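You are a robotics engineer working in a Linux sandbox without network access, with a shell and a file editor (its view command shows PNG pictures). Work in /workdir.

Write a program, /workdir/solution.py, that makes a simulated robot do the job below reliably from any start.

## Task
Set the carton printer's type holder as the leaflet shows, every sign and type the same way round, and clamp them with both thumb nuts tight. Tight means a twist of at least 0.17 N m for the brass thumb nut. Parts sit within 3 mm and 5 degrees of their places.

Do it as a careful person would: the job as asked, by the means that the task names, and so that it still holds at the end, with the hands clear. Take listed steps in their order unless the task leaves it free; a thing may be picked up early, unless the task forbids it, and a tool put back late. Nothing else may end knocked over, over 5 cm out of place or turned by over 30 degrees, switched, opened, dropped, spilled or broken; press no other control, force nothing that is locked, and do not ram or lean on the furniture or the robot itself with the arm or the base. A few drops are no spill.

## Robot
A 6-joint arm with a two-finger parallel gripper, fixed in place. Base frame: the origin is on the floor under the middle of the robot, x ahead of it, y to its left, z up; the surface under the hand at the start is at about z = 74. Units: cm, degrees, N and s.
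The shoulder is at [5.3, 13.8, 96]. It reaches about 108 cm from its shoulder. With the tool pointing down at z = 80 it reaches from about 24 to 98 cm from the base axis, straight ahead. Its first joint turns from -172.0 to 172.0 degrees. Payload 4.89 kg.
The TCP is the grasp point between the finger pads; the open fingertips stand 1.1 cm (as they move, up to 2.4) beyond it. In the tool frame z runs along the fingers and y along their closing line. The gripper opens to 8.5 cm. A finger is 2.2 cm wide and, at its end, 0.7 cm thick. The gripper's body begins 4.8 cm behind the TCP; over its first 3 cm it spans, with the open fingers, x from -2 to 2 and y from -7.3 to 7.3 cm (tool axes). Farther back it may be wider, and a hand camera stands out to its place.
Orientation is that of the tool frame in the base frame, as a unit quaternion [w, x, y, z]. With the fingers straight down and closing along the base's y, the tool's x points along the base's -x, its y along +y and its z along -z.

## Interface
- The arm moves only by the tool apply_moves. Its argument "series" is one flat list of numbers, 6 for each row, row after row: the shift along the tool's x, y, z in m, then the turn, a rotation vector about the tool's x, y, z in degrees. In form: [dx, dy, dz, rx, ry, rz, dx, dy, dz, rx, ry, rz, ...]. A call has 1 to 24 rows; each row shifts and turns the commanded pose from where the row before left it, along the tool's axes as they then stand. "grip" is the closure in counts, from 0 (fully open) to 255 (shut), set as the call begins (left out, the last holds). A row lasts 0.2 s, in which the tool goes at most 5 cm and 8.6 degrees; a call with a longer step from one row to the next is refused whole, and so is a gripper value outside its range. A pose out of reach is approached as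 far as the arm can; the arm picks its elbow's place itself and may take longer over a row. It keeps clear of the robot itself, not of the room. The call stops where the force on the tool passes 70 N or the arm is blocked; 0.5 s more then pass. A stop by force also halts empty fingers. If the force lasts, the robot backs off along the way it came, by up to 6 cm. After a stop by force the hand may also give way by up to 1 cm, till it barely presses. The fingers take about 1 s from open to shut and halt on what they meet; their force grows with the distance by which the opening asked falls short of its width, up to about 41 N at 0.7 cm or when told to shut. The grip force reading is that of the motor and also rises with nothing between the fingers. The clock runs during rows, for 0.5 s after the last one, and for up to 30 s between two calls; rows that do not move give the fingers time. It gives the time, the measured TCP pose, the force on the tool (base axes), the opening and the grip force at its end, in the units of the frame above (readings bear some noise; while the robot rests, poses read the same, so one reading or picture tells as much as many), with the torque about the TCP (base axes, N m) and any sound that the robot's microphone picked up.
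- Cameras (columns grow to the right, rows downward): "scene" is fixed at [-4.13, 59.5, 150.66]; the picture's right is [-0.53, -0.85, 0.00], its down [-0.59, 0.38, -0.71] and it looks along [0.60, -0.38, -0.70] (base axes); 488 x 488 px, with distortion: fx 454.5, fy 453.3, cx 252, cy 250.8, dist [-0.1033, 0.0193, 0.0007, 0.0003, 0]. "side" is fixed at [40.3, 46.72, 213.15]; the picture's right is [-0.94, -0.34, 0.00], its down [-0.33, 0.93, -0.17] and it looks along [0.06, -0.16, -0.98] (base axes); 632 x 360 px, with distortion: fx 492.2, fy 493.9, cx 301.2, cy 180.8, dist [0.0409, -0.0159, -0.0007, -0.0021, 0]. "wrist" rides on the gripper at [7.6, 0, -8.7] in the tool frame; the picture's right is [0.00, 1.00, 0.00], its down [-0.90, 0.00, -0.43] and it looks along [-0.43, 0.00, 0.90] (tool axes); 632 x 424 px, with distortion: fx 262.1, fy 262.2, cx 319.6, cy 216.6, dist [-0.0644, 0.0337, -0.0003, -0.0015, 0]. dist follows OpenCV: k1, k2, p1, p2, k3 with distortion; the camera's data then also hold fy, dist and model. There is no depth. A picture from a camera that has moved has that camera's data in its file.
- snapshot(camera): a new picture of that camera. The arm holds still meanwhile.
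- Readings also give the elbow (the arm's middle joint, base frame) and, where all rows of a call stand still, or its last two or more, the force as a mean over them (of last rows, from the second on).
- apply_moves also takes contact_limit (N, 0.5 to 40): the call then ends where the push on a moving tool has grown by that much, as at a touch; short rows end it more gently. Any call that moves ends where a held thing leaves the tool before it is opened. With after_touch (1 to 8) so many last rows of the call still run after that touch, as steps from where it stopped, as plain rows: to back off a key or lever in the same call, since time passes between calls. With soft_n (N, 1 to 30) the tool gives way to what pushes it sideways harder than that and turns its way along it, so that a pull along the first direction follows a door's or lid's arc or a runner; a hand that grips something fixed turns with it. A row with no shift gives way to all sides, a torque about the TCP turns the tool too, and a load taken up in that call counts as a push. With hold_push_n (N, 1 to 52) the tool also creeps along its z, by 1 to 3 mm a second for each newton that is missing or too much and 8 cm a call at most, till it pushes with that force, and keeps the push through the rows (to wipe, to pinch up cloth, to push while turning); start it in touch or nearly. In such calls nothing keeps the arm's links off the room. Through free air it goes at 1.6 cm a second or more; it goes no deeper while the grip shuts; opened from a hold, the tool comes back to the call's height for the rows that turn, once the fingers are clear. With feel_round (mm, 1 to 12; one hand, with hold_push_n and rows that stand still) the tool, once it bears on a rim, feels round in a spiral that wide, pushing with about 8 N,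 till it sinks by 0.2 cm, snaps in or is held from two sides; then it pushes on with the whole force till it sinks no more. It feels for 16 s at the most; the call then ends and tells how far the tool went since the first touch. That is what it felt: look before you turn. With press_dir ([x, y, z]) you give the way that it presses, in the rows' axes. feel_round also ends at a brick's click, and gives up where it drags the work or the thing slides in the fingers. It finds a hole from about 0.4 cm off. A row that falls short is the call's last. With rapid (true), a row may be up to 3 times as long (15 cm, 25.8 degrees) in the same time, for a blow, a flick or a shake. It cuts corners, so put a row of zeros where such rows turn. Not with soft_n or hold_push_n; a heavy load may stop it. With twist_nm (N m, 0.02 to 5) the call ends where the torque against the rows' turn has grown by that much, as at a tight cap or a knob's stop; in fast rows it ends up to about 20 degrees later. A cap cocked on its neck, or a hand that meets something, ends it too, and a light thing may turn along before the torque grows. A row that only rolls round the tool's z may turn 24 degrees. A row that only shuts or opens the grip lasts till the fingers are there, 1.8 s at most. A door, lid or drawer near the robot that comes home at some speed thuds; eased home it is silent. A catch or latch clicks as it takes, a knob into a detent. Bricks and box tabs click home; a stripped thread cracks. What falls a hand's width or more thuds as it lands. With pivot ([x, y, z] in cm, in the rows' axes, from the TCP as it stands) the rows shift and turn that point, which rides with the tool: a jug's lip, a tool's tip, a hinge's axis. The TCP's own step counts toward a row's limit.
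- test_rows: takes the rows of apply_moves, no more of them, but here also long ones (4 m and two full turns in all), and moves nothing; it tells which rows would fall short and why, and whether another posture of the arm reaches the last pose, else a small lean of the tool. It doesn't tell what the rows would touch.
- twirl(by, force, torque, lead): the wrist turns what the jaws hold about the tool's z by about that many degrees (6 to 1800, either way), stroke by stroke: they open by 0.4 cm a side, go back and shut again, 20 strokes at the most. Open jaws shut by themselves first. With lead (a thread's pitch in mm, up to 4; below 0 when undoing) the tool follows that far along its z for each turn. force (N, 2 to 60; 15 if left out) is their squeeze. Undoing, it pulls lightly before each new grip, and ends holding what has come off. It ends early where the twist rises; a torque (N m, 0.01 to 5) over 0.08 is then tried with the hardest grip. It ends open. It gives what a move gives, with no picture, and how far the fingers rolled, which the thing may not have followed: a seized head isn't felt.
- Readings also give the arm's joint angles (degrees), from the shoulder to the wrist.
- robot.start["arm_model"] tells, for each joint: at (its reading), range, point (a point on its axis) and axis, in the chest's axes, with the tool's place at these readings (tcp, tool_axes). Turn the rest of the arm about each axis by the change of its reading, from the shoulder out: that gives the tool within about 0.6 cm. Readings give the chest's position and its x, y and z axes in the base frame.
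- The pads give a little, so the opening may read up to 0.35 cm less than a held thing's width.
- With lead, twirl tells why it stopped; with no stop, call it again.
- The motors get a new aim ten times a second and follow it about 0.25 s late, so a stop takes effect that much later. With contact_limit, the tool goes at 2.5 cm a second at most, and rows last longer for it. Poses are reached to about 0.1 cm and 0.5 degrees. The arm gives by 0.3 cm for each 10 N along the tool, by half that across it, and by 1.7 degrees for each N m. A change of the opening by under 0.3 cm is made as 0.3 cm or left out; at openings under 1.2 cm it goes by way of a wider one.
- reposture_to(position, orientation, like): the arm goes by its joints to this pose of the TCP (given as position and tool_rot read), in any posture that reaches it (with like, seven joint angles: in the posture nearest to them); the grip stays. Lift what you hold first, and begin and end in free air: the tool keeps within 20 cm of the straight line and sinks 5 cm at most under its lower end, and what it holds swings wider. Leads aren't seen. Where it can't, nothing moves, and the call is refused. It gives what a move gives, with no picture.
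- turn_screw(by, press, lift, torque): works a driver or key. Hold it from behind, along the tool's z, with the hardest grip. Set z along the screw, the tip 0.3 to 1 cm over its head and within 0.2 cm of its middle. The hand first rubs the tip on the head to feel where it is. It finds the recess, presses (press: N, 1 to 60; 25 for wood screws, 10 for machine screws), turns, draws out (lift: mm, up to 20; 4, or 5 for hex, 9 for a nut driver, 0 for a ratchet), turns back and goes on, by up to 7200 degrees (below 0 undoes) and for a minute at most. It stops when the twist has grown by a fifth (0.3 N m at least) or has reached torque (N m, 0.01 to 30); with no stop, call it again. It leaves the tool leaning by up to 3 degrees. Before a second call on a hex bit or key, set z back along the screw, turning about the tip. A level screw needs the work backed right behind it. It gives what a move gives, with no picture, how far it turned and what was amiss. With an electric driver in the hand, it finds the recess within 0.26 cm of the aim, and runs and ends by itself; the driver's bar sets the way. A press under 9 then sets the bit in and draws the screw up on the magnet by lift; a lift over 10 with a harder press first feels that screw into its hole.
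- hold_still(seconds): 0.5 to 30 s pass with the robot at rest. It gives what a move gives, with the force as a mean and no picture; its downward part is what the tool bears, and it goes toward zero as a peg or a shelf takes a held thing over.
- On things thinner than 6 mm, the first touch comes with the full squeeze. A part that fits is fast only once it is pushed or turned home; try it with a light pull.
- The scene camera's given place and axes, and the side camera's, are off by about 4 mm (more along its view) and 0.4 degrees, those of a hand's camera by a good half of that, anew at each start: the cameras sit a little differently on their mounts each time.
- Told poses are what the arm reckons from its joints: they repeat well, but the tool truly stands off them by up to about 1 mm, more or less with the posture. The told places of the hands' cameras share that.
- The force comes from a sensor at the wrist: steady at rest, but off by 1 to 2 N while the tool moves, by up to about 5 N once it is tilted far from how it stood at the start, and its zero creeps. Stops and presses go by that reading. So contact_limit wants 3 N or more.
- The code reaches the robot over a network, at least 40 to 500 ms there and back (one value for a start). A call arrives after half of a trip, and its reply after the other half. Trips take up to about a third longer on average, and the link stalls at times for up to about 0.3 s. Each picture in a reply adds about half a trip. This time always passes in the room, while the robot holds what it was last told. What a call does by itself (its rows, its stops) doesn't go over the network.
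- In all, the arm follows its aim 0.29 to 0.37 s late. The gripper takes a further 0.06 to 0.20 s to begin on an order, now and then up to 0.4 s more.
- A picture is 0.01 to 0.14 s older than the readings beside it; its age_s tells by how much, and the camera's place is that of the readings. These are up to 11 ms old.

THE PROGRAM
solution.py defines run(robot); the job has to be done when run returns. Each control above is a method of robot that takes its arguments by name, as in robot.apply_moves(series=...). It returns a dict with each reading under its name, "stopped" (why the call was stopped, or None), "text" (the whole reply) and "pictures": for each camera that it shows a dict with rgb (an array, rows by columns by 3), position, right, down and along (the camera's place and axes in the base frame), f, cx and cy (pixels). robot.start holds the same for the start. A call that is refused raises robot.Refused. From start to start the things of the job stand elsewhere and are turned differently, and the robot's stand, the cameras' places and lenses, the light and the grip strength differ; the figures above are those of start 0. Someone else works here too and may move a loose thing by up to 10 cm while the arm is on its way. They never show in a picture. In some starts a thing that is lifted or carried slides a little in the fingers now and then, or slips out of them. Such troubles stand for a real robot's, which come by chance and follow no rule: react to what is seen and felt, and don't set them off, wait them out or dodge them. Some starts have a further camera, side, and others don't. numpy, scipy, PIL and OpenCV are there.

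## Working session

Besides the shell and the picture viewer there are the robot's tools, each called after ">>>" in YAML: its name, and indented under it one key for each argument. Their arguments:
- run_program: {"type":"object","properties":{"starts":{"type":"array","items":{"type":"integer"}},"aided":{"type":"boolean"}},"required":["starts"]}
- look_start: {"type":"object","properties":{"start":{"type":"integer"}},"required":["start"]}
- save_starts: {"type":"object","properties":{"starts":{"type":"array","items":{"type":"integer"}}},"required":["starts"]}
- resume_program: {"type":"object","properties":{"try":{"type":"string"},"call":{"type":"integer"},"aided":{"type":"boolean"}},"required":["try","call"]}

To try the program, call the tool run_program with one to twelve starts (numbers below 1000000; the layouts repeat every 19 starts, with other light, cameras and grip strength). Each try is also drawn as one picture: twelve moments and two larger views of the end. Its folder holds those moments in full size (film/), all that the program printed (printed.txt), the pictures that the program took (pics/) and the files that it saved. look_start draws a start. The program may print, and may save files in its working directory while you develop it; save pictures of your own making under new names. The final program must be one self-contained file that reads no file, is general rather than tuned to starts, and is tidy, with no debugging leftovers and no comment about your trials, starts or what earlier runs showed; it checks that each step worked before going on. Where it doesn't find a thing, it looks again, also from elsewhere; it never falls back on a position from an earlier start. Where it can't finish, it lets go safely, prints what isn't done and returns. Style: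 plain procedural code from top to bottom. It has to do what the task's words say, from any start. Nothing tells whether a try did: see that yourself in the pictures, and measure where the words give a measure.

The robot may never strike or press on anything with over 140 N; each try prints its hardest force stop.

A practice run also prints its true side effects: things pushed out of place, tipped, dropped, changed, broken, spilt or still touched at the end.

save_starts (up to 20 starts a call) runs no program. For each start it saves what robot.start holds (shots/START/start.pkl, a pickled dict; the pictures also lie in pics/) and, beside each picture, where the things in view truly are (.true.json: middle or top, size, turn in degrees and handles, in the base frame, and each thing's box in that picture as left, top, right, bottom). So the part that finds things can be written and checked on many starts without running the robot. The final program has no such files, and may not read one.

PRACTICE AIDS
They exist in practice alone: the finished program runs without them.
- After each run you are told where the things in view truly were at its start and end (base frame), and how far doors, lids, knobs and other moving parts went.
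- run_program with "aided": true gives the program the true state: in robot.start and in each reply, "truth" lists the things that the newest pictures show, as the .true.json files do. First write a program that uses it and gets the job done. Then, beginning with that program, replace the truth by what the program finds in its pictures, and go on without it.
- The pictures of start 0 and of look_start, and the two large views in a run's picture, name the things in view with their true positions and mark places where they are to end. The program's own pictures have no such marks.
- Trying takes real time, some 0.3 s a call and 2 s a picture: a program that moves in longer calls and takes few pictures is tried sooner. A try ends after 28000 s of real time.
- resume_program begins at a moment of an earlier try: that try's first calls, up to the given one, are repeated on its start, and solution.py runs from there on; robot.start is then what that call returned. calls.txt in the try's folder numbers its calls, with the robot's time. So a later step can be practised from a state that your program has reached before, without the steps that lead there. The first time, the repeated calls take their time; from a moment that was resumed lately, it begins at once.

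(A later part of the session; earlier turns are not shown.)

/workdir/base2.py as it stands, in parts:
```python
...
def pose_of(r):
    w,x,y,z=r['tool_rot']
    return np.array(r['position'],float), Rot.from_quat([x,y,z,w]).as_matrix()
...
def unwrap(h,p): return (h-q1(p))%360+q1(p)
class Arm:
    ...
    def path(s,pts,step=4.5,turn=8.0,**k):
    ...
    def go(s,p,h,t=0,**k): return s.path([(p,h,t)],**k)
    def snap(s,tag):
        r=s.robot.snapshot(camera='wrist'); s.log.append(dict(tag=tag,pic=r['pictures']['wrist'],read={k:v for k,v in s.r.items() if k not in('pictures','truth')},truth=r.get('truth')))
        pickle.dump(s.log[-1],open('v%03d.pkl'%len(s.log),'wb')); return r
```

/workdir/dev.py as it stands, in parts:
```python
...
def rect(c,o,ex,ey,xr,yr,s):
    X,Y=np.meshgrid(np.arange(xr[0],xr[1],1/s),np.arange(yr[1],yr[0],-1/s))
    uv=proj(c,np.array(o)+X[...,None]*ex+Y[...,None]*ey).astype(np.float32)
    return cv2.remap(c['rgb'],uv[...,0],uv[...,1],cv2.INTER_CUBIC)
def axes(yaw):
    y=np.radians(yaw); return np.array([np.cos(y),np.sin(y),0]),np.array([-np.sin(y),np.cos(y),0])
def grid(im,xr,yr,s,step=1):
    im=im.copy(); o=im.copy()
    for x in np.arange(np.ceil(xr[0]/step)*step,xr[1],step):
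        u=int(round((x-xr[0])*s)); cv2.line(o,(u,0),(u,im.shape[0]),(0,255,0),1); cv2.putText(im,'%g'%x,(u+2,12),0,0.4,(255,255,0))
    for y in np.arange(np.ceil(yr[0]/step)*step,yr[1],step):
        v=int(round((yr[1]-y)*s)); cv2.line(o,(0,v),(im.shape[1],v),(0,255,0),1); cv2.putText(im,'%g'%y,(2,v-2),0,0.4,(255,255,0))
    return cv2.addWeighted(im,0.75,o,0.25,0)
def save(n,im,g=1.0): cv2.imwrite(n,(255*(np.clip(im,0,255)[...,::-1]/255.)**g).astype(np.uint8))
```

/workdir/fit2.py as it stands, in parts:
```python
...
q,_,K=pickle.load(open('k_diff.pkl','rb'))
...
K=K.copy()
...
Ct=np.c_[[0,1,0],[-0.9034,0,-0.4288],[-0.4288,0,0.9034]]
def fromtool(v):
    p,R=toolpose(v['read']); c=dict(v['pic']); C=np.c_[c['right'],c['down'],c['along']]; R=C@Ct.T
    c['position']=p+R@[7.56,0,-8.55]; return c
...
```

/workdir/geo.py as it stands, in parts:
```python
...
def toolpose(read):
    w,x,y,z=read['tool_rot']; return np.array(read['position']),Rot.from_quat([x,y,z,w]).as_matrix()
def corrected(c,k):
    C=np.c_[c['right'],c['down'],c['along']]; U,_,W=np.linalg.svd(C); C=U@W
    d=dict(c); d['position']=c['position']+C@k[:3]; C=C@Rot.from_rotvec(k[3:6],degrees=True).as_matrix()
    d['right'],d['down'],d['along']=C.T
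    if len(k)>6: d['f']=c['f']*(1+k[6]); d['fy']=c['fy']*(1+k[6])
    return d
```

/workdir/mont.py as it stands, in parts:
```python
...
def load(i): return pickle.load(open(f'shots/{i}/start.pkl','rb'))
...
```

```bash
cd /workdir && python3 - <<'E'
from fit2 import *
np.set_printoptions(suppress=True,precision=3,linewidth=150)
A=[];B=[]
for v in V:
    p,R=toolpose(v['read']); c=v['pic']; R=np.c_[c['right'],c['down'],c['along']]@Ct.T
    A.append(np.c_[R,np.eye(3)]); B.append(c['position']-p)
x=np.linalg.lstsq(np.vstack(A),np.concatenate(B),rcond=None)[0]; print(x)
for v,a,b in list(zip(V,A,B))[::3]: print(v['tag'],v['read']['position'],b-a@x)
for i in range(19):
    s=pickle.load(open(f'shots/{i}/start.pkl','rb')); p,R=toolpose(s); c=s['pictures']['wrist']; C=np.c_[c['right'],c['down'],c['along']]
    print(i,R.T@(c['position']-p),(R.T@C)[:,2],(R.T@C)[:,0],c['cx'],c['cy'],c['dist'])
E
```

```text
[ 7.558  0.019 -8.699  0.004  0.085 -0.152]
holder [59.58, 27.44, 89.72] [-0.031 -0.023  0.003]
holder [60.9, 30.86, 85.76] [ 0.029 -0.016  0.03 ]
holder [57.36, 30.92, 89.68] [ 0.023 -0.018 -0.008]
holder [55.61, 25.5, 87.1] [-0.004  0.027  0.031]
stud [64.29, 19.13, 81.04] [-0.014  0.04  -0.019]
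stud [51.62, 38.96, 81.01] [ 0.01  -0.001  0.042]
stud [52.0, 38.53, 80.98] [0.013 0.005 0.012]
umbrella block [41.95, 58.34, 80.52] [-0.009  0.01  -0.01 ]
arrows block [28.56, 39.14, 80.46] [0.017 0.016 0.013]
glass block [30.29, 28.1, 80.44] [ 0.034  0.002 -0.029]
figure two type [49.95, 5.63, 80.44] [ 0.006  0.034 -0.011]
letter tee type [59.74, 3.21, 80.66] [-0.043 -0.016  0.002]
figure four type [72.88, -3.79, 80.66] [-0.002  0.019 -0.015]
letter ar type [75.23, 11.61, 80.72] [-0.034  0.041 -0.037]
figure seven type [82.84, 12.47, 80.69] [0.025 0.016 0.019]
letter ef type [43.84, 42.17, 80.59] [-0.023 -0.003  0.006]
barend [56.83, 16.15, 79.13] [-0.014 -0.027 -0.054]
barend [38.52, 29.07, 79.03] [ 0.021  0.052 -0.038]
nut [42.33, 15.11, 83.14] [-0.006  0.024 -0.032]
0 [ 7.52   0.117 -8.58 ] [-0.429 -0.002  0.903] [0.001 1.    0.003] 319.6 216.6 [-0.064  0.034 -0.    -0.002  0.   ]
1 [ 7.583  0.055 -8.635] [-0.431  0.001  0.902] [-0.     1.    -0.001] 319.6 216.6 [-0.064  0.034 -0.    -0.002  0.   ]
2 [ 7.65  -0.012 -8.58 ] [-0.431  0.001  0.902] [ 0.001  1.    -0.001] 319.6 216.6 [-0.064  0.034 -0.    -0.002  0.   ]
3 [ 7.643  0.02  -8.565] [-0.429  0.002  0.903] [-0.     1.    -0.002] 319.6 216.6 [-0.064  0.034 -0.    -0.002  0.   ]
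4 [ 7.643 -0.1   -8.545] [-0.429  0.001  0.903] [ 0.001  1.    -0.   ] 319.6 216.6 [-0.064  0.034 -0.    -0.002  0.   ]
5 [ 7.517 -0.07  -8.575] [-0.43   0.     0.903] [0. 1. 0.] 319.6 216.6 [-0.064  0.034 -0.    -0.002  0.   ]
6 [ 7.643  0.083 -8.555] [-0.43   0.002  0.903] [-0.     1.    -0.003] 319.6 216.6 [-0.064  0.034 -0.    -0.002  0.   ]
7 [ 7.514  0.073 -8.58 ] [-0.431  0.001  0.903] [ 0.     1.    -0.001] 319.6 216.6 [-0.064  0.034 -0.    -0.002  0.   ]
8 [ 7.45  0.03 -8.52] [-0.431 -0.001  0.902] [-0.     1.     0.001] 319.6 216.6 [-0.064  0.034 -0.    -0.002  0.   ]
9 [ 7.577  0.068 -8.605] [-0.431  0.002  0.903] [ 0.001  1.    -0.002] 319.6 216.6 [-0.064  0.034 -0.    -0.002  0.   ]
10 [ 7.57 -0.1  -8.59] [-0.43   0.002  0.903] [ 0.002  1.    -0.001] 319.6 216.6 [-0.064  0.034 -0.    -0.002  0.   ]
11 [ 7.58  0.08 -8.57] [-0.429  0.001  0.903] [ 0.001  1.    -0.001] 319.6 216.6 [-0.064  0.034 -0.    -0.002  0.   ]
12 [ 7.57  0.11 -8.54] [-0.43   0.002  0.903] [ 0.002  1.    -0.001] 319.6 216.6 [-0.064  0.034 -0.    -0.002  0.   ]
13 [ 7.6  -0.1  -8.57] [-0.43   0.001  0.903] [ 0.001  1.    -0.   ] 319.6 216.6 [-0.064  0.034 -0.    -0.002  0.   ]
14 [ 7.68 -0.1  -8.53] [-0.431 -0.     0.902] [-0.001  1.    -0.   ] 319.6 216.6 [-0.064  0.034 -0.    -0.002  0.   ]
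15 [ 7.63  0.03 -8.61] [-0.43  -0.     0.903] [-0.  1. -0.] 319.6 216.6 [-0.064  0.034 -0.    -0.002  0.   ]
16 [ 7.56 -0.11 -8.54] [-0.431  0.     0.902] [ 0.  1. -0.] 319.6 216.6 [-0.064  0.034 -0.    -0.002  0.   ]
17 [ 7.58  -0.092 -8.54 ] [-0.43   0.001  0.903] [ 0.001  1.    -0.001] 319.6 216.6 [-0.064  0.034 -0.    -0.002  0.   ]
18 [ 7.613 -0.065 -8.595] [-0.431 -0.001  0.902] [-0.002  1.     0.   ] 319.6 216.6 [-0.064  0.034 -0.    -0.002  0.   ]
```

```bash
cd /workdir && head -8 runs/005_start0/printed.txt | cut -c1-200; grep -A1 '^go' runs/005_start0/printed.txt | tail -30 | cut -c1-120; python3 - <<'E'
from fit2 import *
np.set_printoptions(suppress=True,precision=3,linewidth=150)
x=pickle.load(open('cal_cam.pkl','rb')); q=x[:4]
ex,ey=axes(q[3])
# side elevations of the studs: rectify on vertical planes through the stud
rows=[]
for i,s,pl in [(11,1,'y'),(12,1,'x'),(14,1,'y'),(15,-1,'y'),(16,-1,'x'),(18,-1,'y')]:
    c=corrected(V[i]['pic'],np.r_[K[i]]); 
    qq=pickle.load(open('k_diff.pkl','rb'))[0]; ex,ey=axes(qq[3])
    o=qq[:3]+ex*11.6*s-ey*0.4
    xr,yr=(-2.5,2.5),(-2,3.5)
    rows.append(grid(rect(c,o,ey if pl=='y' else ex,np.array([0,0,1.]),xr,yr,120),xr,yr,120,0.5))
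save('a0.png',np.vstack([np.hstack(rows[:3]),np.hstack(rows[3:])]),0.7)
E
```

```text
['Refused', 'start']
go [ 62. -12.  86.] -> [ 61.94 -12.06  86.06] err [-0.06 -0.06  0.06] [0.   0.11 0.23] None 2.7 []
go [52. -3. 82.] -> [52.01 -3.03 81.97] err [ 0.01 -0.03 -0.03] [ 0.23 -0.11 -0.34] None 4.5 []
dict_keys(['stopped', 'text', 'clock', 'position', 'tool_rot', 'wrist_force', 'ft_torque', 'finger_gap', 'finger_force', 'joint angles', 'elbow', "joints allow a turn about the tool's z of", 'chest po
zero [52.   -3.02 81.96] [ 0.11 -0.   -0.34] [0.1, 0.7, -0.4] [-0.09, 0.02, 0.0] 8.52 0.0 None 5.7
zero [52.   -3.02 81.96] [ 0.11 -0.   -0.34] [0.2, 0.9, -0.3] [-0.12, 0.04, 0.01] 8.52 0.1 None 6.9
zero [52.   -3.02 81.96] [ 0.11 -0.   -0.34] [0.1, 1.0, 0.0] [-0.14, 0.03, 0.01] 8.52 0.0 None 8.1
hold [52.   -3.02 81.96] [ 0.11 -0.   -0.34] [0.2, 0.8, 0.1] [-0.12, 0.02, 0.0] 8.52 0.1 None 9.4
--
go [52.  -4.  78.5] -> [52.01 -4.01 78.52] err [ 0.01 -0.01  0.02] [ 0.11  0.23 -0.11] None 101.1 []
grip 150 [52.01 -4.01 78.51] [ 0.11  0.23 -0.11] [0.0, -0.2, -0.7] [0.01, 0.02, -0.01] 3.57 0.1 None 102.3
--
go [52.  -4.  78.5] -> [51.92 -3.93 78.44] err [-0.08  0.07 -0.06] [ 0.34 -0.23  0.46] None 107.7 []
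grip 170 [51.92 -3.93 78.44] [ 0.34 -0.23  0.46] [0.1, 0.4, -1.0] [-0.05, 0.03, -0.02] 2.85 0.0 None 108.9
--
go [52.  -4.  78.5] -> [52.   -4.   78.48] err [ 0.    0.   -0.02] [-0.34  0.   -0.11] None 114.3 []
grip 190 [52.   -4.   78.48] [-0.34  0.   -0.11] [-0.3, -0.4, -0.4] [0.07, -0.03, -0.01] 2.16 0.1 None 115.4
--
go [52.  -4.  78.5] -> [52.02 -3.98 78.49] err [ 0.02  0.02 -0.01] [ 0.11  0.11 -0.11] None 120.8 []
grip 200 [52.02 -3.98 78.48] [ 0.11  0.11 -0.11] [-0.1, 0.3, -1.3] [-0.04, 0.01, -0.01] 1.83 0.0 None 122.0
--
go [52.  -4.  78.5] -> [51.93 -3.95 78.49] err [-0.07  0.05 -0.01] [ 0.11  0.11 -0.11] None 127.3 []
grip 210 [51.93 -3.95 78.48] [ 0.11  0.11 -0.11] [-0.1, 0.5, -0.6] [-0.06, 0.0, 0.0] 1.56 0.1 None 128.5
--
go [52.  -4.  78.5] -> [51.97 -4.   78.52] err [-0.03  0.    0.02] [ 0.11 -0.11  0.46] None 133.8 []
grip 220 [51.97 -4.   78.51] [ 0.11 -0.11  0.46] [0.3, 0.5, 0.0] [-0.05, 0.04, -0.02] 1.17 0.0 None 135.0
--
go [52.  -4.  78.5] -> [51.95 -3.98 78.47] err [-0.05  0.02 -0.03] [ 0.11 -0.11 -0.23] None 140.3 []
grip 230 [51.95 -3.97 78.46] [ 0.11 -0.11 -0.23] [-0.3, 0.7, 0.0] [-0.07, -0.02, -0.01] 0.87 0.1 None 141.4
--
go [52.  -4.  78.5] -> [52.02 -3.98 78.49] err [ 0.02  0.02 -0.01] [ 0.11 -0.   -0.23] None 146.7 []
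grip 240 [52.02 -3.98 78.48] [ 0.11 -0.   -0.23] [-0.1, 0.6, 0.2] [-0.09, 0.0, 0.0] 0.39 0.1 None 147.9
--
go [52.  -4.  78.5] -> [52.04 -3.97 78.52] err [0.04 0.03 0.02] [ 0.11 -0.11  0.34] None 152.4 []
grip 255 [52.03 -3.96 78.52] [0.   0.   0.34] [-0.3, 0.4, -0.5] [-0.04, -0.02, -0.01] 0.0 33.3 None 153.6
--
go [52. -4. 80.] -> [51.93 -4.06 79.97] err [-0.07 -0.06 -0.03] [ 0.    0.   -0.23] None 158.2 []
grip 250 [51.94 -4.06 80.  ] [ 0.    0.   -0.23] [0.2, -0.3, -0.7] [0.06, 0.04, -0.01] 0.21 0.0 None 160.0
```

View /workdir/a0.png

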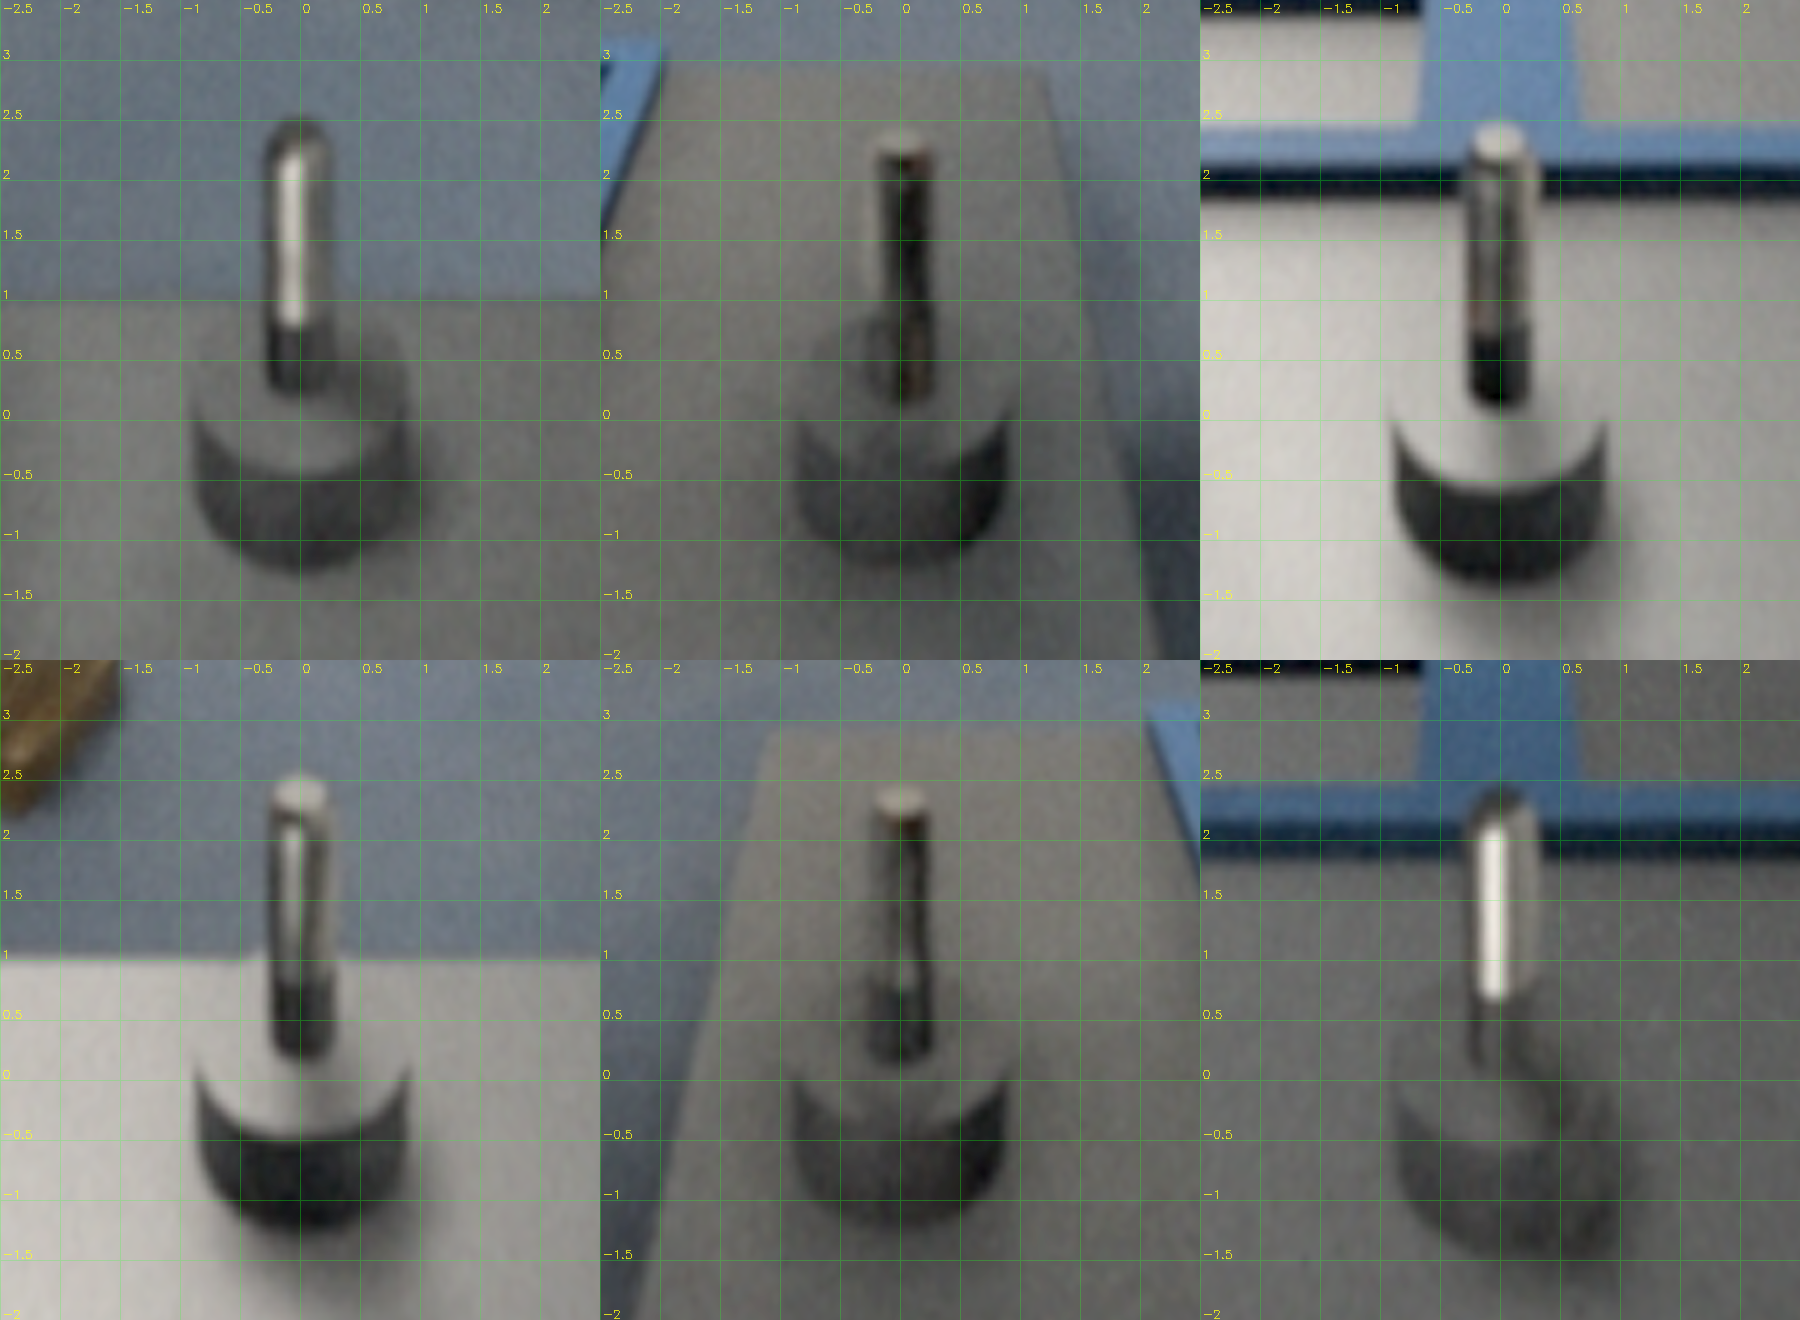

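```bash
cd /workdir && cat > fit3.py <<'E'
from fit2 import *
np.set_printoptions(suppress=True,precision=3,linewidth=150)
X=pickle.load(open('cal_tool.pkl','rb'))
def cam(i): return corrected(fromtool(V[i]),X[5:])
def tr(i,n): return [t for t in V[i]['truth'] if t['name']==n][0]
E
python3 - <<'E'
from fit3 import *
ims=[]
for i in range(19,46,3):
    t=tr(i,V[i]['tag']); ex,ey=axes(t['yaw']); o=np.array(t['centre'])+[0.04,0.13,1.5]
    print(i,t['name'],t['centre'],t['yaw'])
    xr,yr=(-3,3),(-3,3)
    ims.append(grid(rect(cam(i),o,ex,ey,xr,yr,100),xr,yr,100,0.5))
save('a0.png',np.vstack([np.hstack(ims[i:i+3]) for i in (0,3,6)]),0.8)
E
```

```text
19 umbrella block [41.5, 57.9, 75.5] 48.0
22 arrows block [28.5, 38.6, 75.5] -85.0
25 glass block [29.8, 27.7, 75.5] 136.0
28 figure two type [49.3, 5.5, 75.5] -78.0
31 letter tee type [59.4, 2.8, 75.5] -45.0
34 figure four type [72.4, -3.7, 75.5] -102.0
37 letter ar type [74.8, 11.4, 75.5] -156.0
40 figure seven type [82.5, 12.7, 75.5] 61.0
43 letter ef type [43.6, 42.2, 75.5] 106.0
```

View /workdir/a0.png

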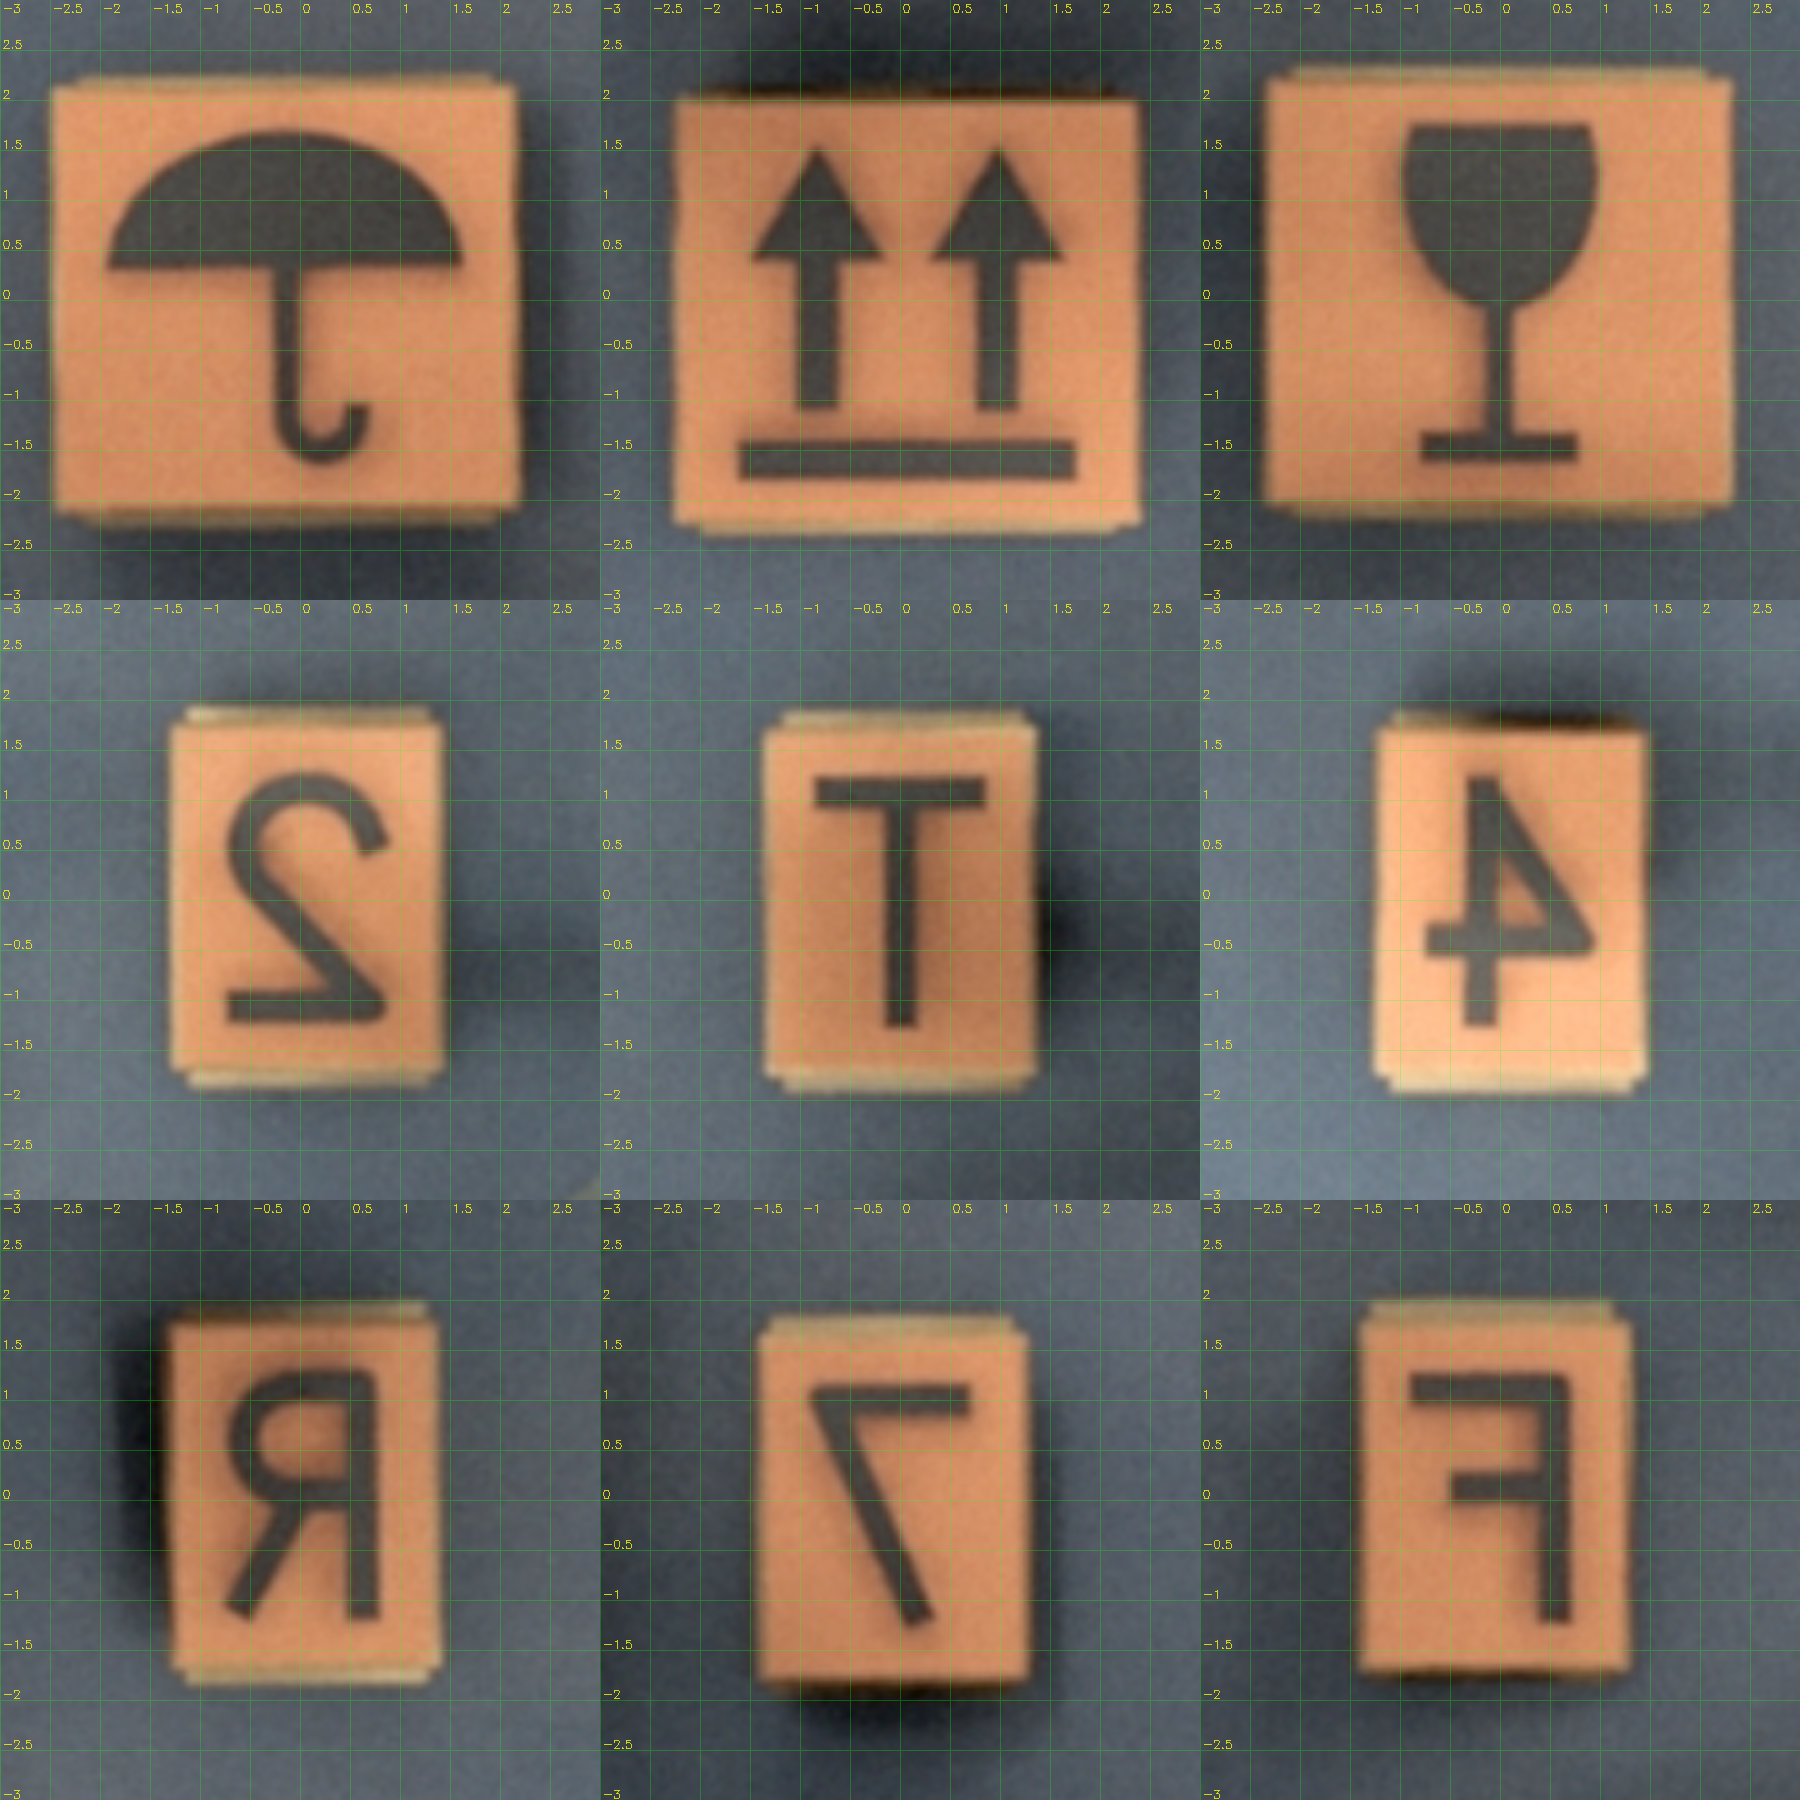

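```bash
cd /workdir && python3 - <<'E'
from fit3 import *
ims=[]
off={19:(-0.15,0.02),28:(0.07,0.02),40:(-0.07,-0.07)}
for i0 in (19,28,40):
  for i in (i0+1,i0+2):
    t=tr(i,V[i]['tag']); ex,ey=axes(t['yaw']); o=np.array(t['centre'])+[0.04,0.13,-1.5]+ex*off[i0][0]+ey*off[i0][1]
    c=cam(i); d=c['position']-o
    if abs(d@ex)>abs(d@ey): o=o+ex*np.sign(d@ex)*t['size'][0]/2; e=ey
    else: o=o+ey*np.sign(d@ey)*(t['size'][1]/2-0.4); e=ex
    xr,yr=(-3,3),(-1,5)
    ims.append(grid(rect(c,o,e,np.array([0,0,1.]),xr,yr,100),xr,yr,100,0.5))
save('a0.png',np.vstack([np.hstack(ims[0::2]),np.hstack(ims[1::2])]),0.7)
ims=[]
t=tr(46,'clamp bar'); ex,ey=axes(t['yaw']); o=np.array(t['centre'])+[0.04,0.13,0]; o[2]=74.6; ez=np.array([0,0,1.])
xr,yr=(-14,14),(-2,2)
ims.append(grid(rect(cam(46),o,ex,ey,xr,yr,1800/28),xr,yr,1800/28,1)[:,:1800])
ims.append(grid(rect(cam(47),o-ey*0.3,ex,ez,xr,yr,1800/28),xr,yr,1800/28,1)[:,:1800])
xr,yr=(-3,3),(-2,2)
ims.append(np.hstack([grid(rect(cam(i),o+ex*11.6*s,ex,ey,xr,yr,100),xr,yr,100,.5) for i,s in[(48,1),(50,-1),(49,1)]]))
n=[t for t in V[53]['truth'] if 'nut' in t['name']];print(n); on=np.array(n[-1]['centre'])+[0.04,0.13,0.7]
c=cam(55); h=c['position']-on; h[2]=0; h/=np.linalg.norm(h)
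ims.append(np.hstack([grid(rect(cam(52),o+ex*6,ey,ez,xr,yr,100),xr,yr,100,.5),grid(rect(cam(53),on,ex,ey,xr,yr,100),xr,yr,100,.5),grid(rect(cam(55),on-ez*.7,np.cross(ez,h),ez,xr,yr,100),xr,yr,100,.5)]))
save('a1.png',np.vstack(ims),0.7)
E
```

```text
[{'name': 'brass thumb nut', 'centre': [45.3, 10.4, 74.7], 'size': [2.5, 2.5, 1.4], 'yaw': 98.0, 'tilt': 0, 'foot_top_z': [74.0, 75.4]}, {'name': 'brass thumb nut', 'centre': [42.9, 15.5, 74.7], 'size': [2.5, 2.5, 1.4], 'yaw': -102.0, 'tilt': 0, 'foot_top_z': [74.0, 75.4]}]
```

View /workdir/a0.png

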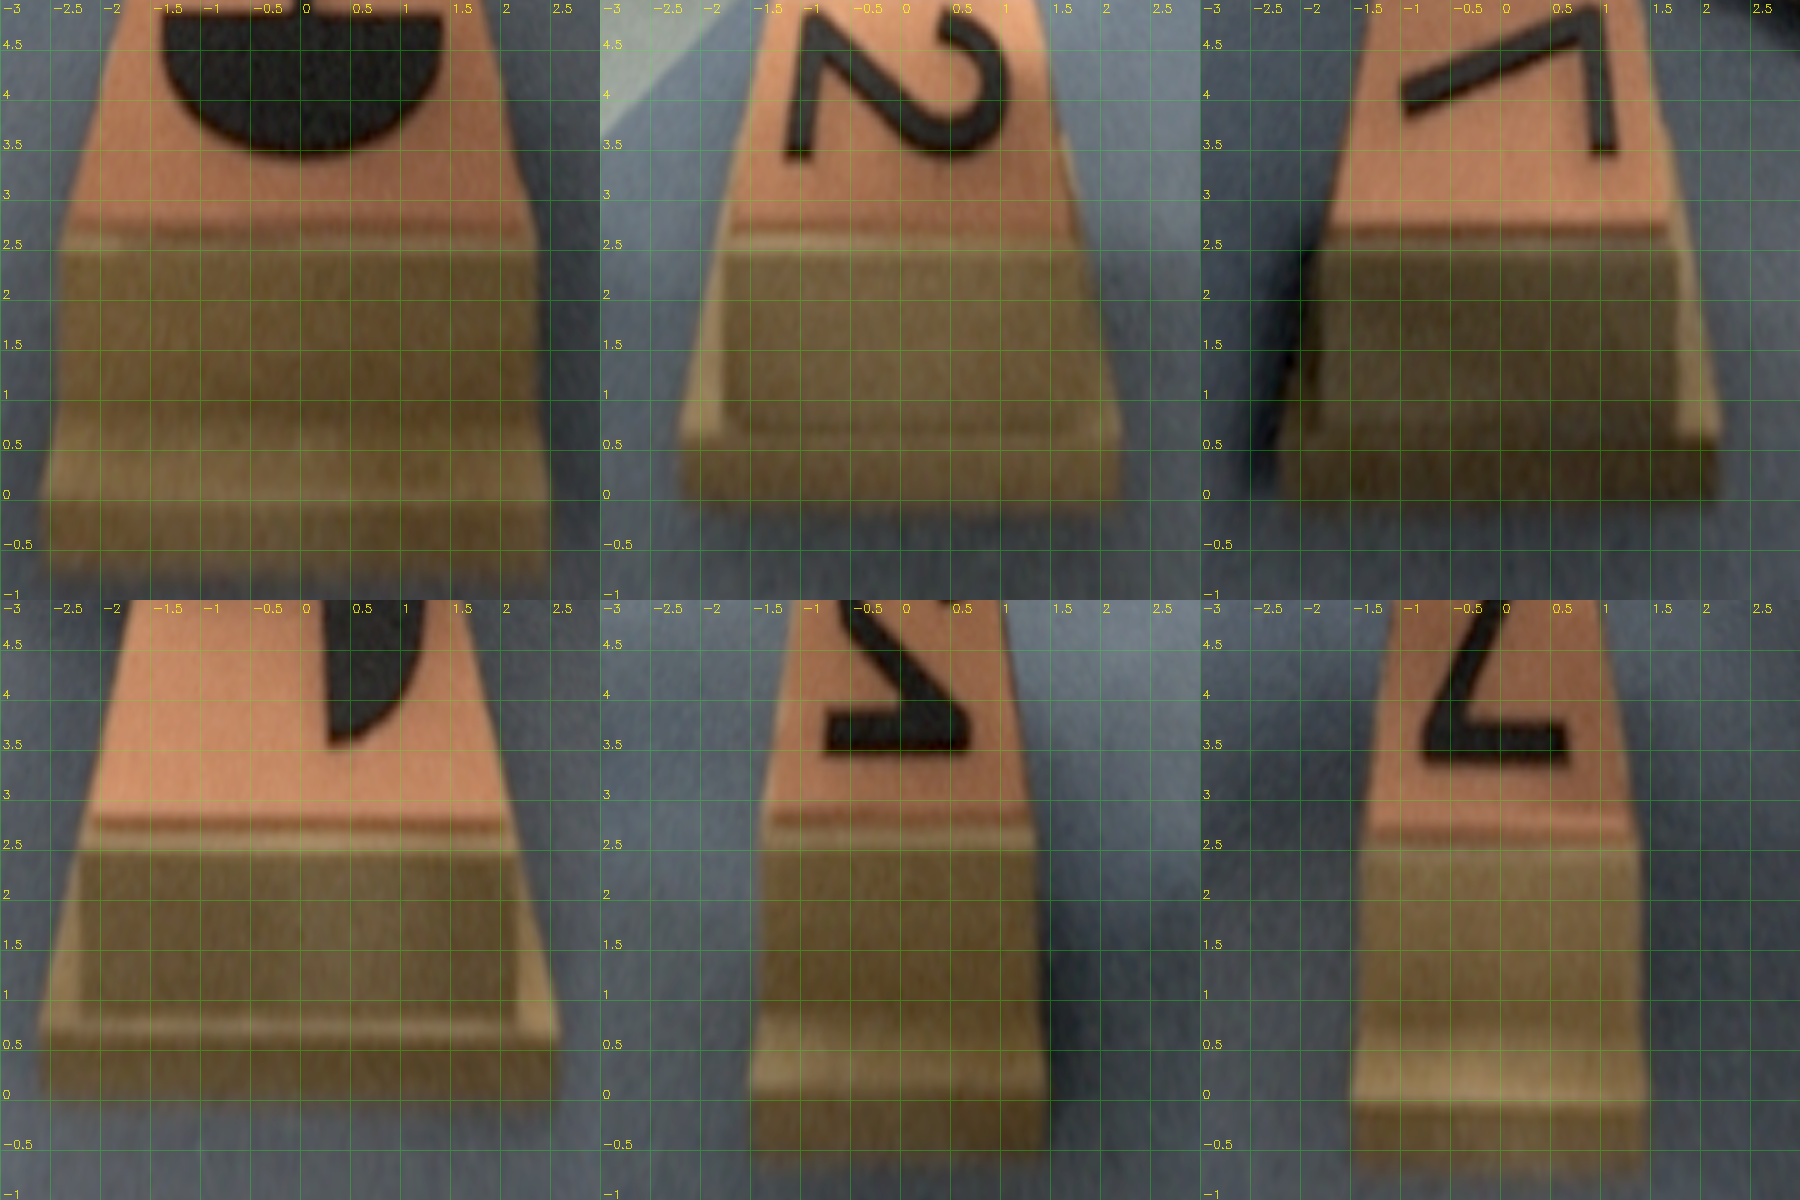

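View /workdir/a1.png

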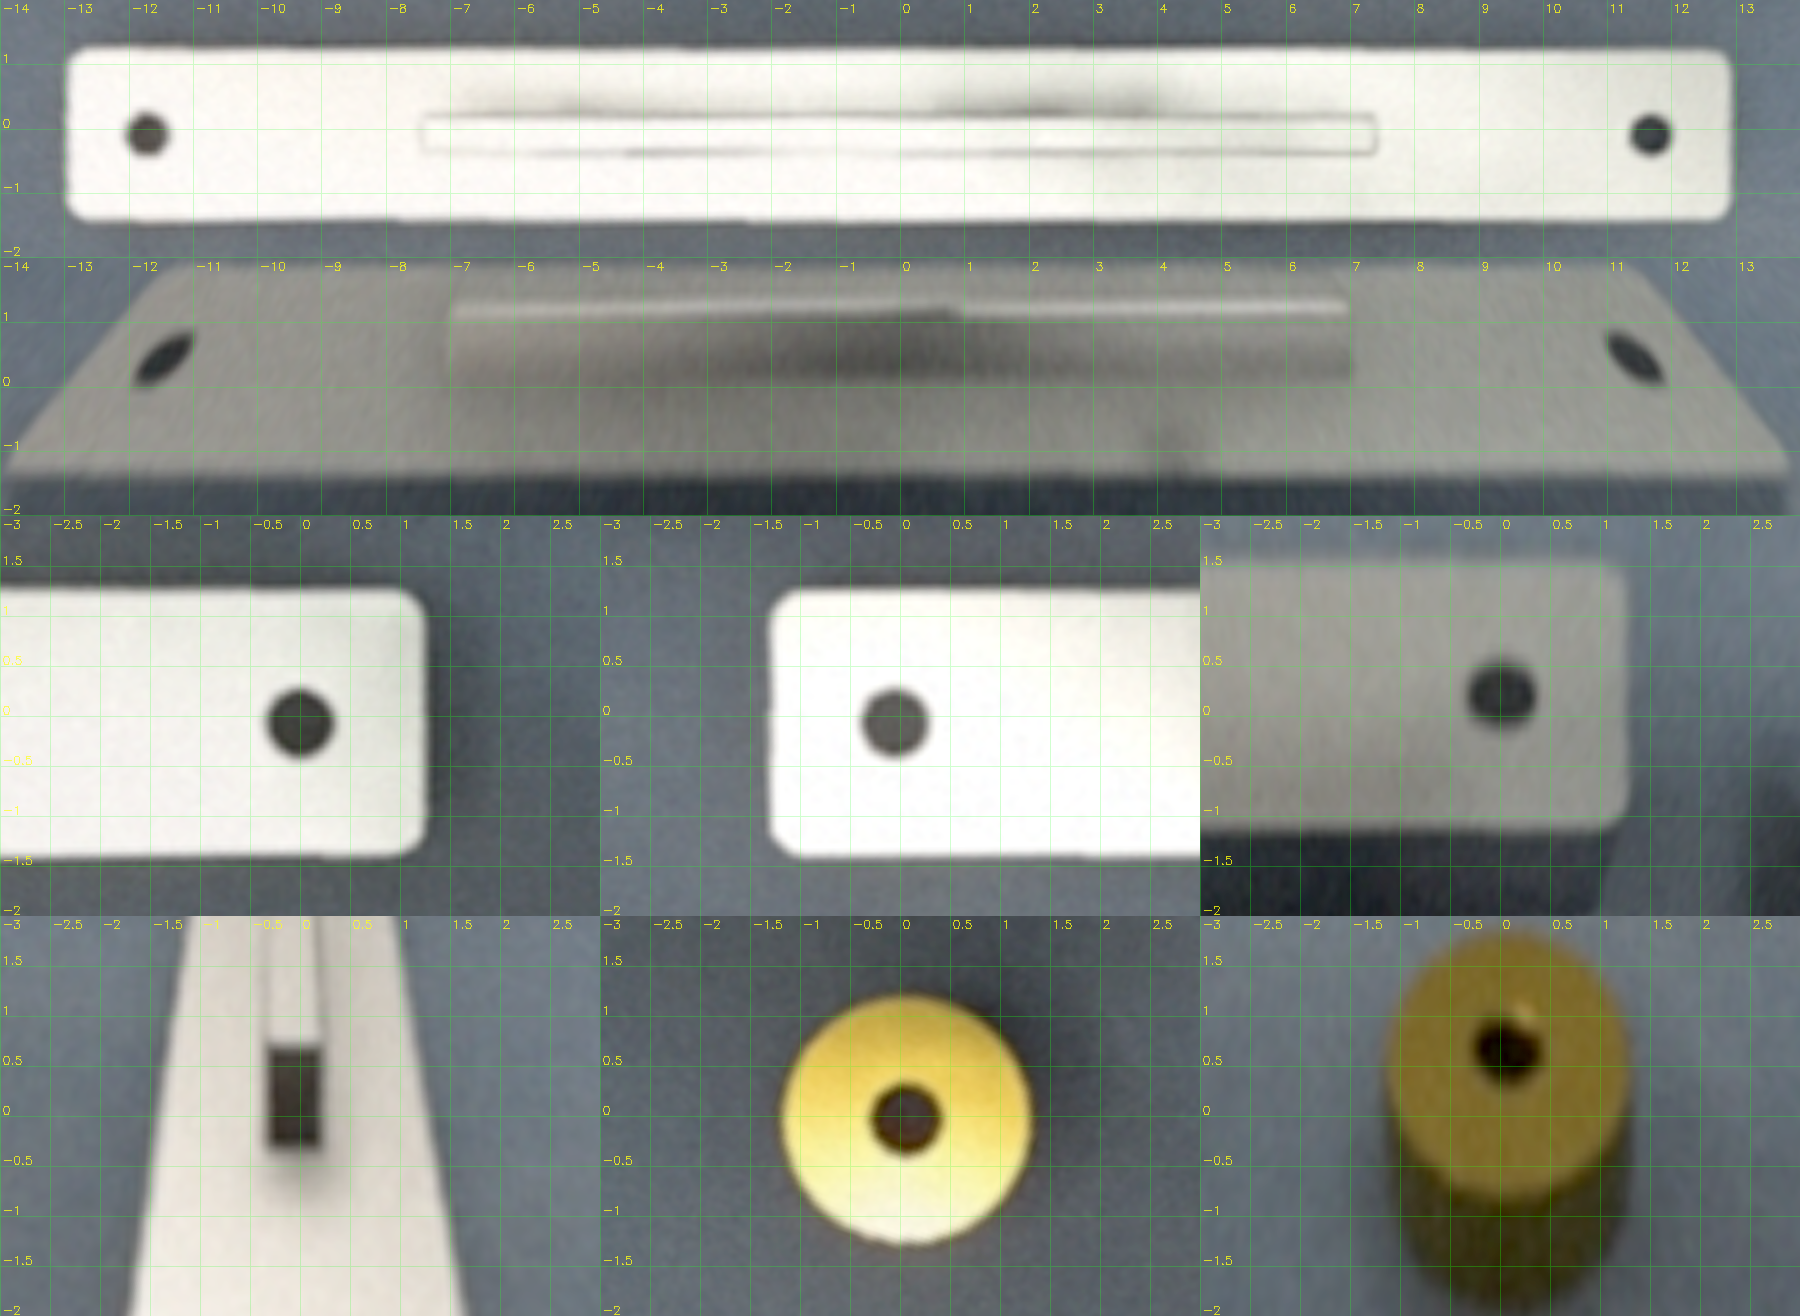

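```bash
cd /workdir && python3 - <<'E'
from fit3 import *
# exact bar pose for the mechanics experiment
def unproj(c,uv,z):
    K=np.array([[c['f'],0,c['cx']],[0,c['fy'],c['cy']],[0,0,1]]); x,y=cv2.undistortPoints(np.array([[uv]],float),K,c['dist'])[0,0]
    d=c['along']+x*c['right']+y*c['down']; return c['position']+d*(z-c['position'][2])/d[2]
t=tr(46,'clamp bar'); ex,ey=axes(t['yaw']); o=np.array(t['centre'])+[0.04,0.13,0]
a=o+ex*11.6-ey*0.07;b=o-ex*11.65-ey*0.07;print(a,b,(a+b)/2,np.degrees(np.arctan2(*(a-b)[1::-1])))
E
cat base2.py > solution.py; cat >> solution.py <<'E'
def cnt(w): return int(round(255*(1-w/8.5)))
def run(robot):
    a=Arm(robot)
    T={t['name']:t for t in robot.start['truth']}
    Y=-57.22; y=np.radians(Y); ex=np.array([np.cos(y),np.sin(y),0]); ey=np.array([-np.sin(y),np.cos(y),0]); H=np.array([58.443,29.331,0])
    def call(tag,f,**k):
        r=getattr(robot,f)(**k); a.r=r; p,R=pose_of(r)
        print(tag,p,np.round([(p-H)@ex,(p-H)@ey],2),np.round(Rot.from_matrix(a.R.T@R).as_rotvec(degrees=True),2),r['wrist_force'],r['ft_torque'],r['finger_gap'],r['finger_force'],r['clock'],r['text'].split('chest axes')[1].split('\n',1)[1:])
        return r
    def sync():
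        a.p,a.R=pose_of(a.r); a.h=unwrap(np.degrees(np.arctan2(a.R[1,0],a.R[0,0])),a.p)
    def fine(p,h):
        a.go(p,h)
        e=np.array(p)-pose_of(a.r)[0]
        if np.abs(e[:2]).max()>0.05: a.go(p+e,h); a.p=np.array(p,float)
    for n,w,ext,x,yy,flip in [('glass block',4.4,2.15,0,3.2,180),('letter ef type',3.6,2.27,-3.2,-3.6,0),('figure two type',3.6,2.27,-6.4,-3.6,180)]:
        t=T[n]; c=np.array(t['centre'])+[0.04,0.13,0]; h=t['yaw']+flip
        a.path([([*a.p[:2],max(a.p[2],84)],a.h,0),([*c[:2],84],h,0)],grip=cnt(w+1.6)); a.snap('pre '+n)
        a.go([*c[:2],75.2+ext],h); a.snap('open '+n)
        call('grip','apply_moves',series=[0]*6,grip=255); a.snap('grip '+n)
        a.go([*c[:2],83],h); a.snap('lift '+n)
        P=H+ex*x+ey*yy; h=Y+flip
        a.go([*P[:2],83],h); a.snap('hover '+n)
        fine([*P[:2],77.1+ext],h); a.snap('low '+n)
        r=call('down','apply_moves',series=[0,0,0.001,0,0,0]*12,contact_limit=5); sync(); a.snap('down '+n)
        if r['position'][2]>76.45+ext:
            call('feel','apply_moves',series=[0]*6*4,hold_push_n=10,feel_round=3); sync(); a.snap('felt '+n)
        call('open','apply_moves',series=[0]*6,grip=cnt(w+0.8))
        a.go([*a.p[:2],84],h); r=a.snap('after '+n); print([t for t in r['truth'] if t['name'] in (n,'type holder')])
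    c=np.array([45.37,22.0,0]); h=-51+180
    a.go([*c[:2],84],h,grip=cnt(2.2)); a.snap('pre bar')
    a.go([*c[:2],74.95+2.39],h); a.snap('open bar')
    call('grip','apply_moves',series=[0]*6,grip=255); a.snap('grip bar')
    a.go([*c[:2],83],h); a.snap('lift bar'); call('weigh','hold_still',seconds=0.5)
    P=H-ey*0.4; h=Y+180
    a.go([*P[:2],83],h); a.snap('hover bar')
    fine([*P[:2],78.2+0.95+2.39],h); a.snap('low bar')
    r=call('down','apply_moves',series=[0,0,0.0012,0,0,0]*22,contact_limit=5); sync(); a.snap('down bar')
    if r['position'][2]>76.1+0.95+2.39:
        call('feel','apply_moves',series=[0]*6*4,hold_push_n=10,feel_round=3); sync(); a.snap('felt bar')
    call('open','apply_moves',series=[0]*6,grip=cnt(1.2));a.snap('opened bar')
    a.go([*a.p[:2],84],h); r=a.snap('after bar'); print([t for t in r['truth'] if t['name'] in ('clamp bar','type holder')])
    c=np.array([42.98,15.61,0]); h=Y+180
    a.go([*c[:2],84],h,grip=cnt(4)); a.snap('pre nut')
    a.go([*c[:2],74.4+2.35],h); a.snap('open nut')
    call('grip','apply_moves',series=[0]*6,grip=255); a.snap('grip nut')
    a.go([*c[:2],84],h); a.snap('lift nut')
    P=H-ey*0.4+ex*11.6
    a.go([*P[:2],84],h); a.snap('hover nut')
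    fine([*P[:2],78.2+0.4+2.35],h); a.snap('low nut')
    r=call('down','apply_moves',series=[0,0,0.001,0,0,0]*12,contact_limit=5); sync(); a.snap('down nut')
    call('feel','apply_moves',series=[0]*6*4,hold_push_n=8,feel_round=3); sync(); a.snap('felt nut')
    call('twirl','twirl',by=720,lead=1.0,torque=0.25); sync(); r=a.snap('twirled'); print([t for t in r['truth'] if 'nut' in t['name']])
E
```

```text
[52.686 12.971 74.9  ] [38.054 31.04  74.9  ] [45.37  22.005 74.9  ] -51.0
```

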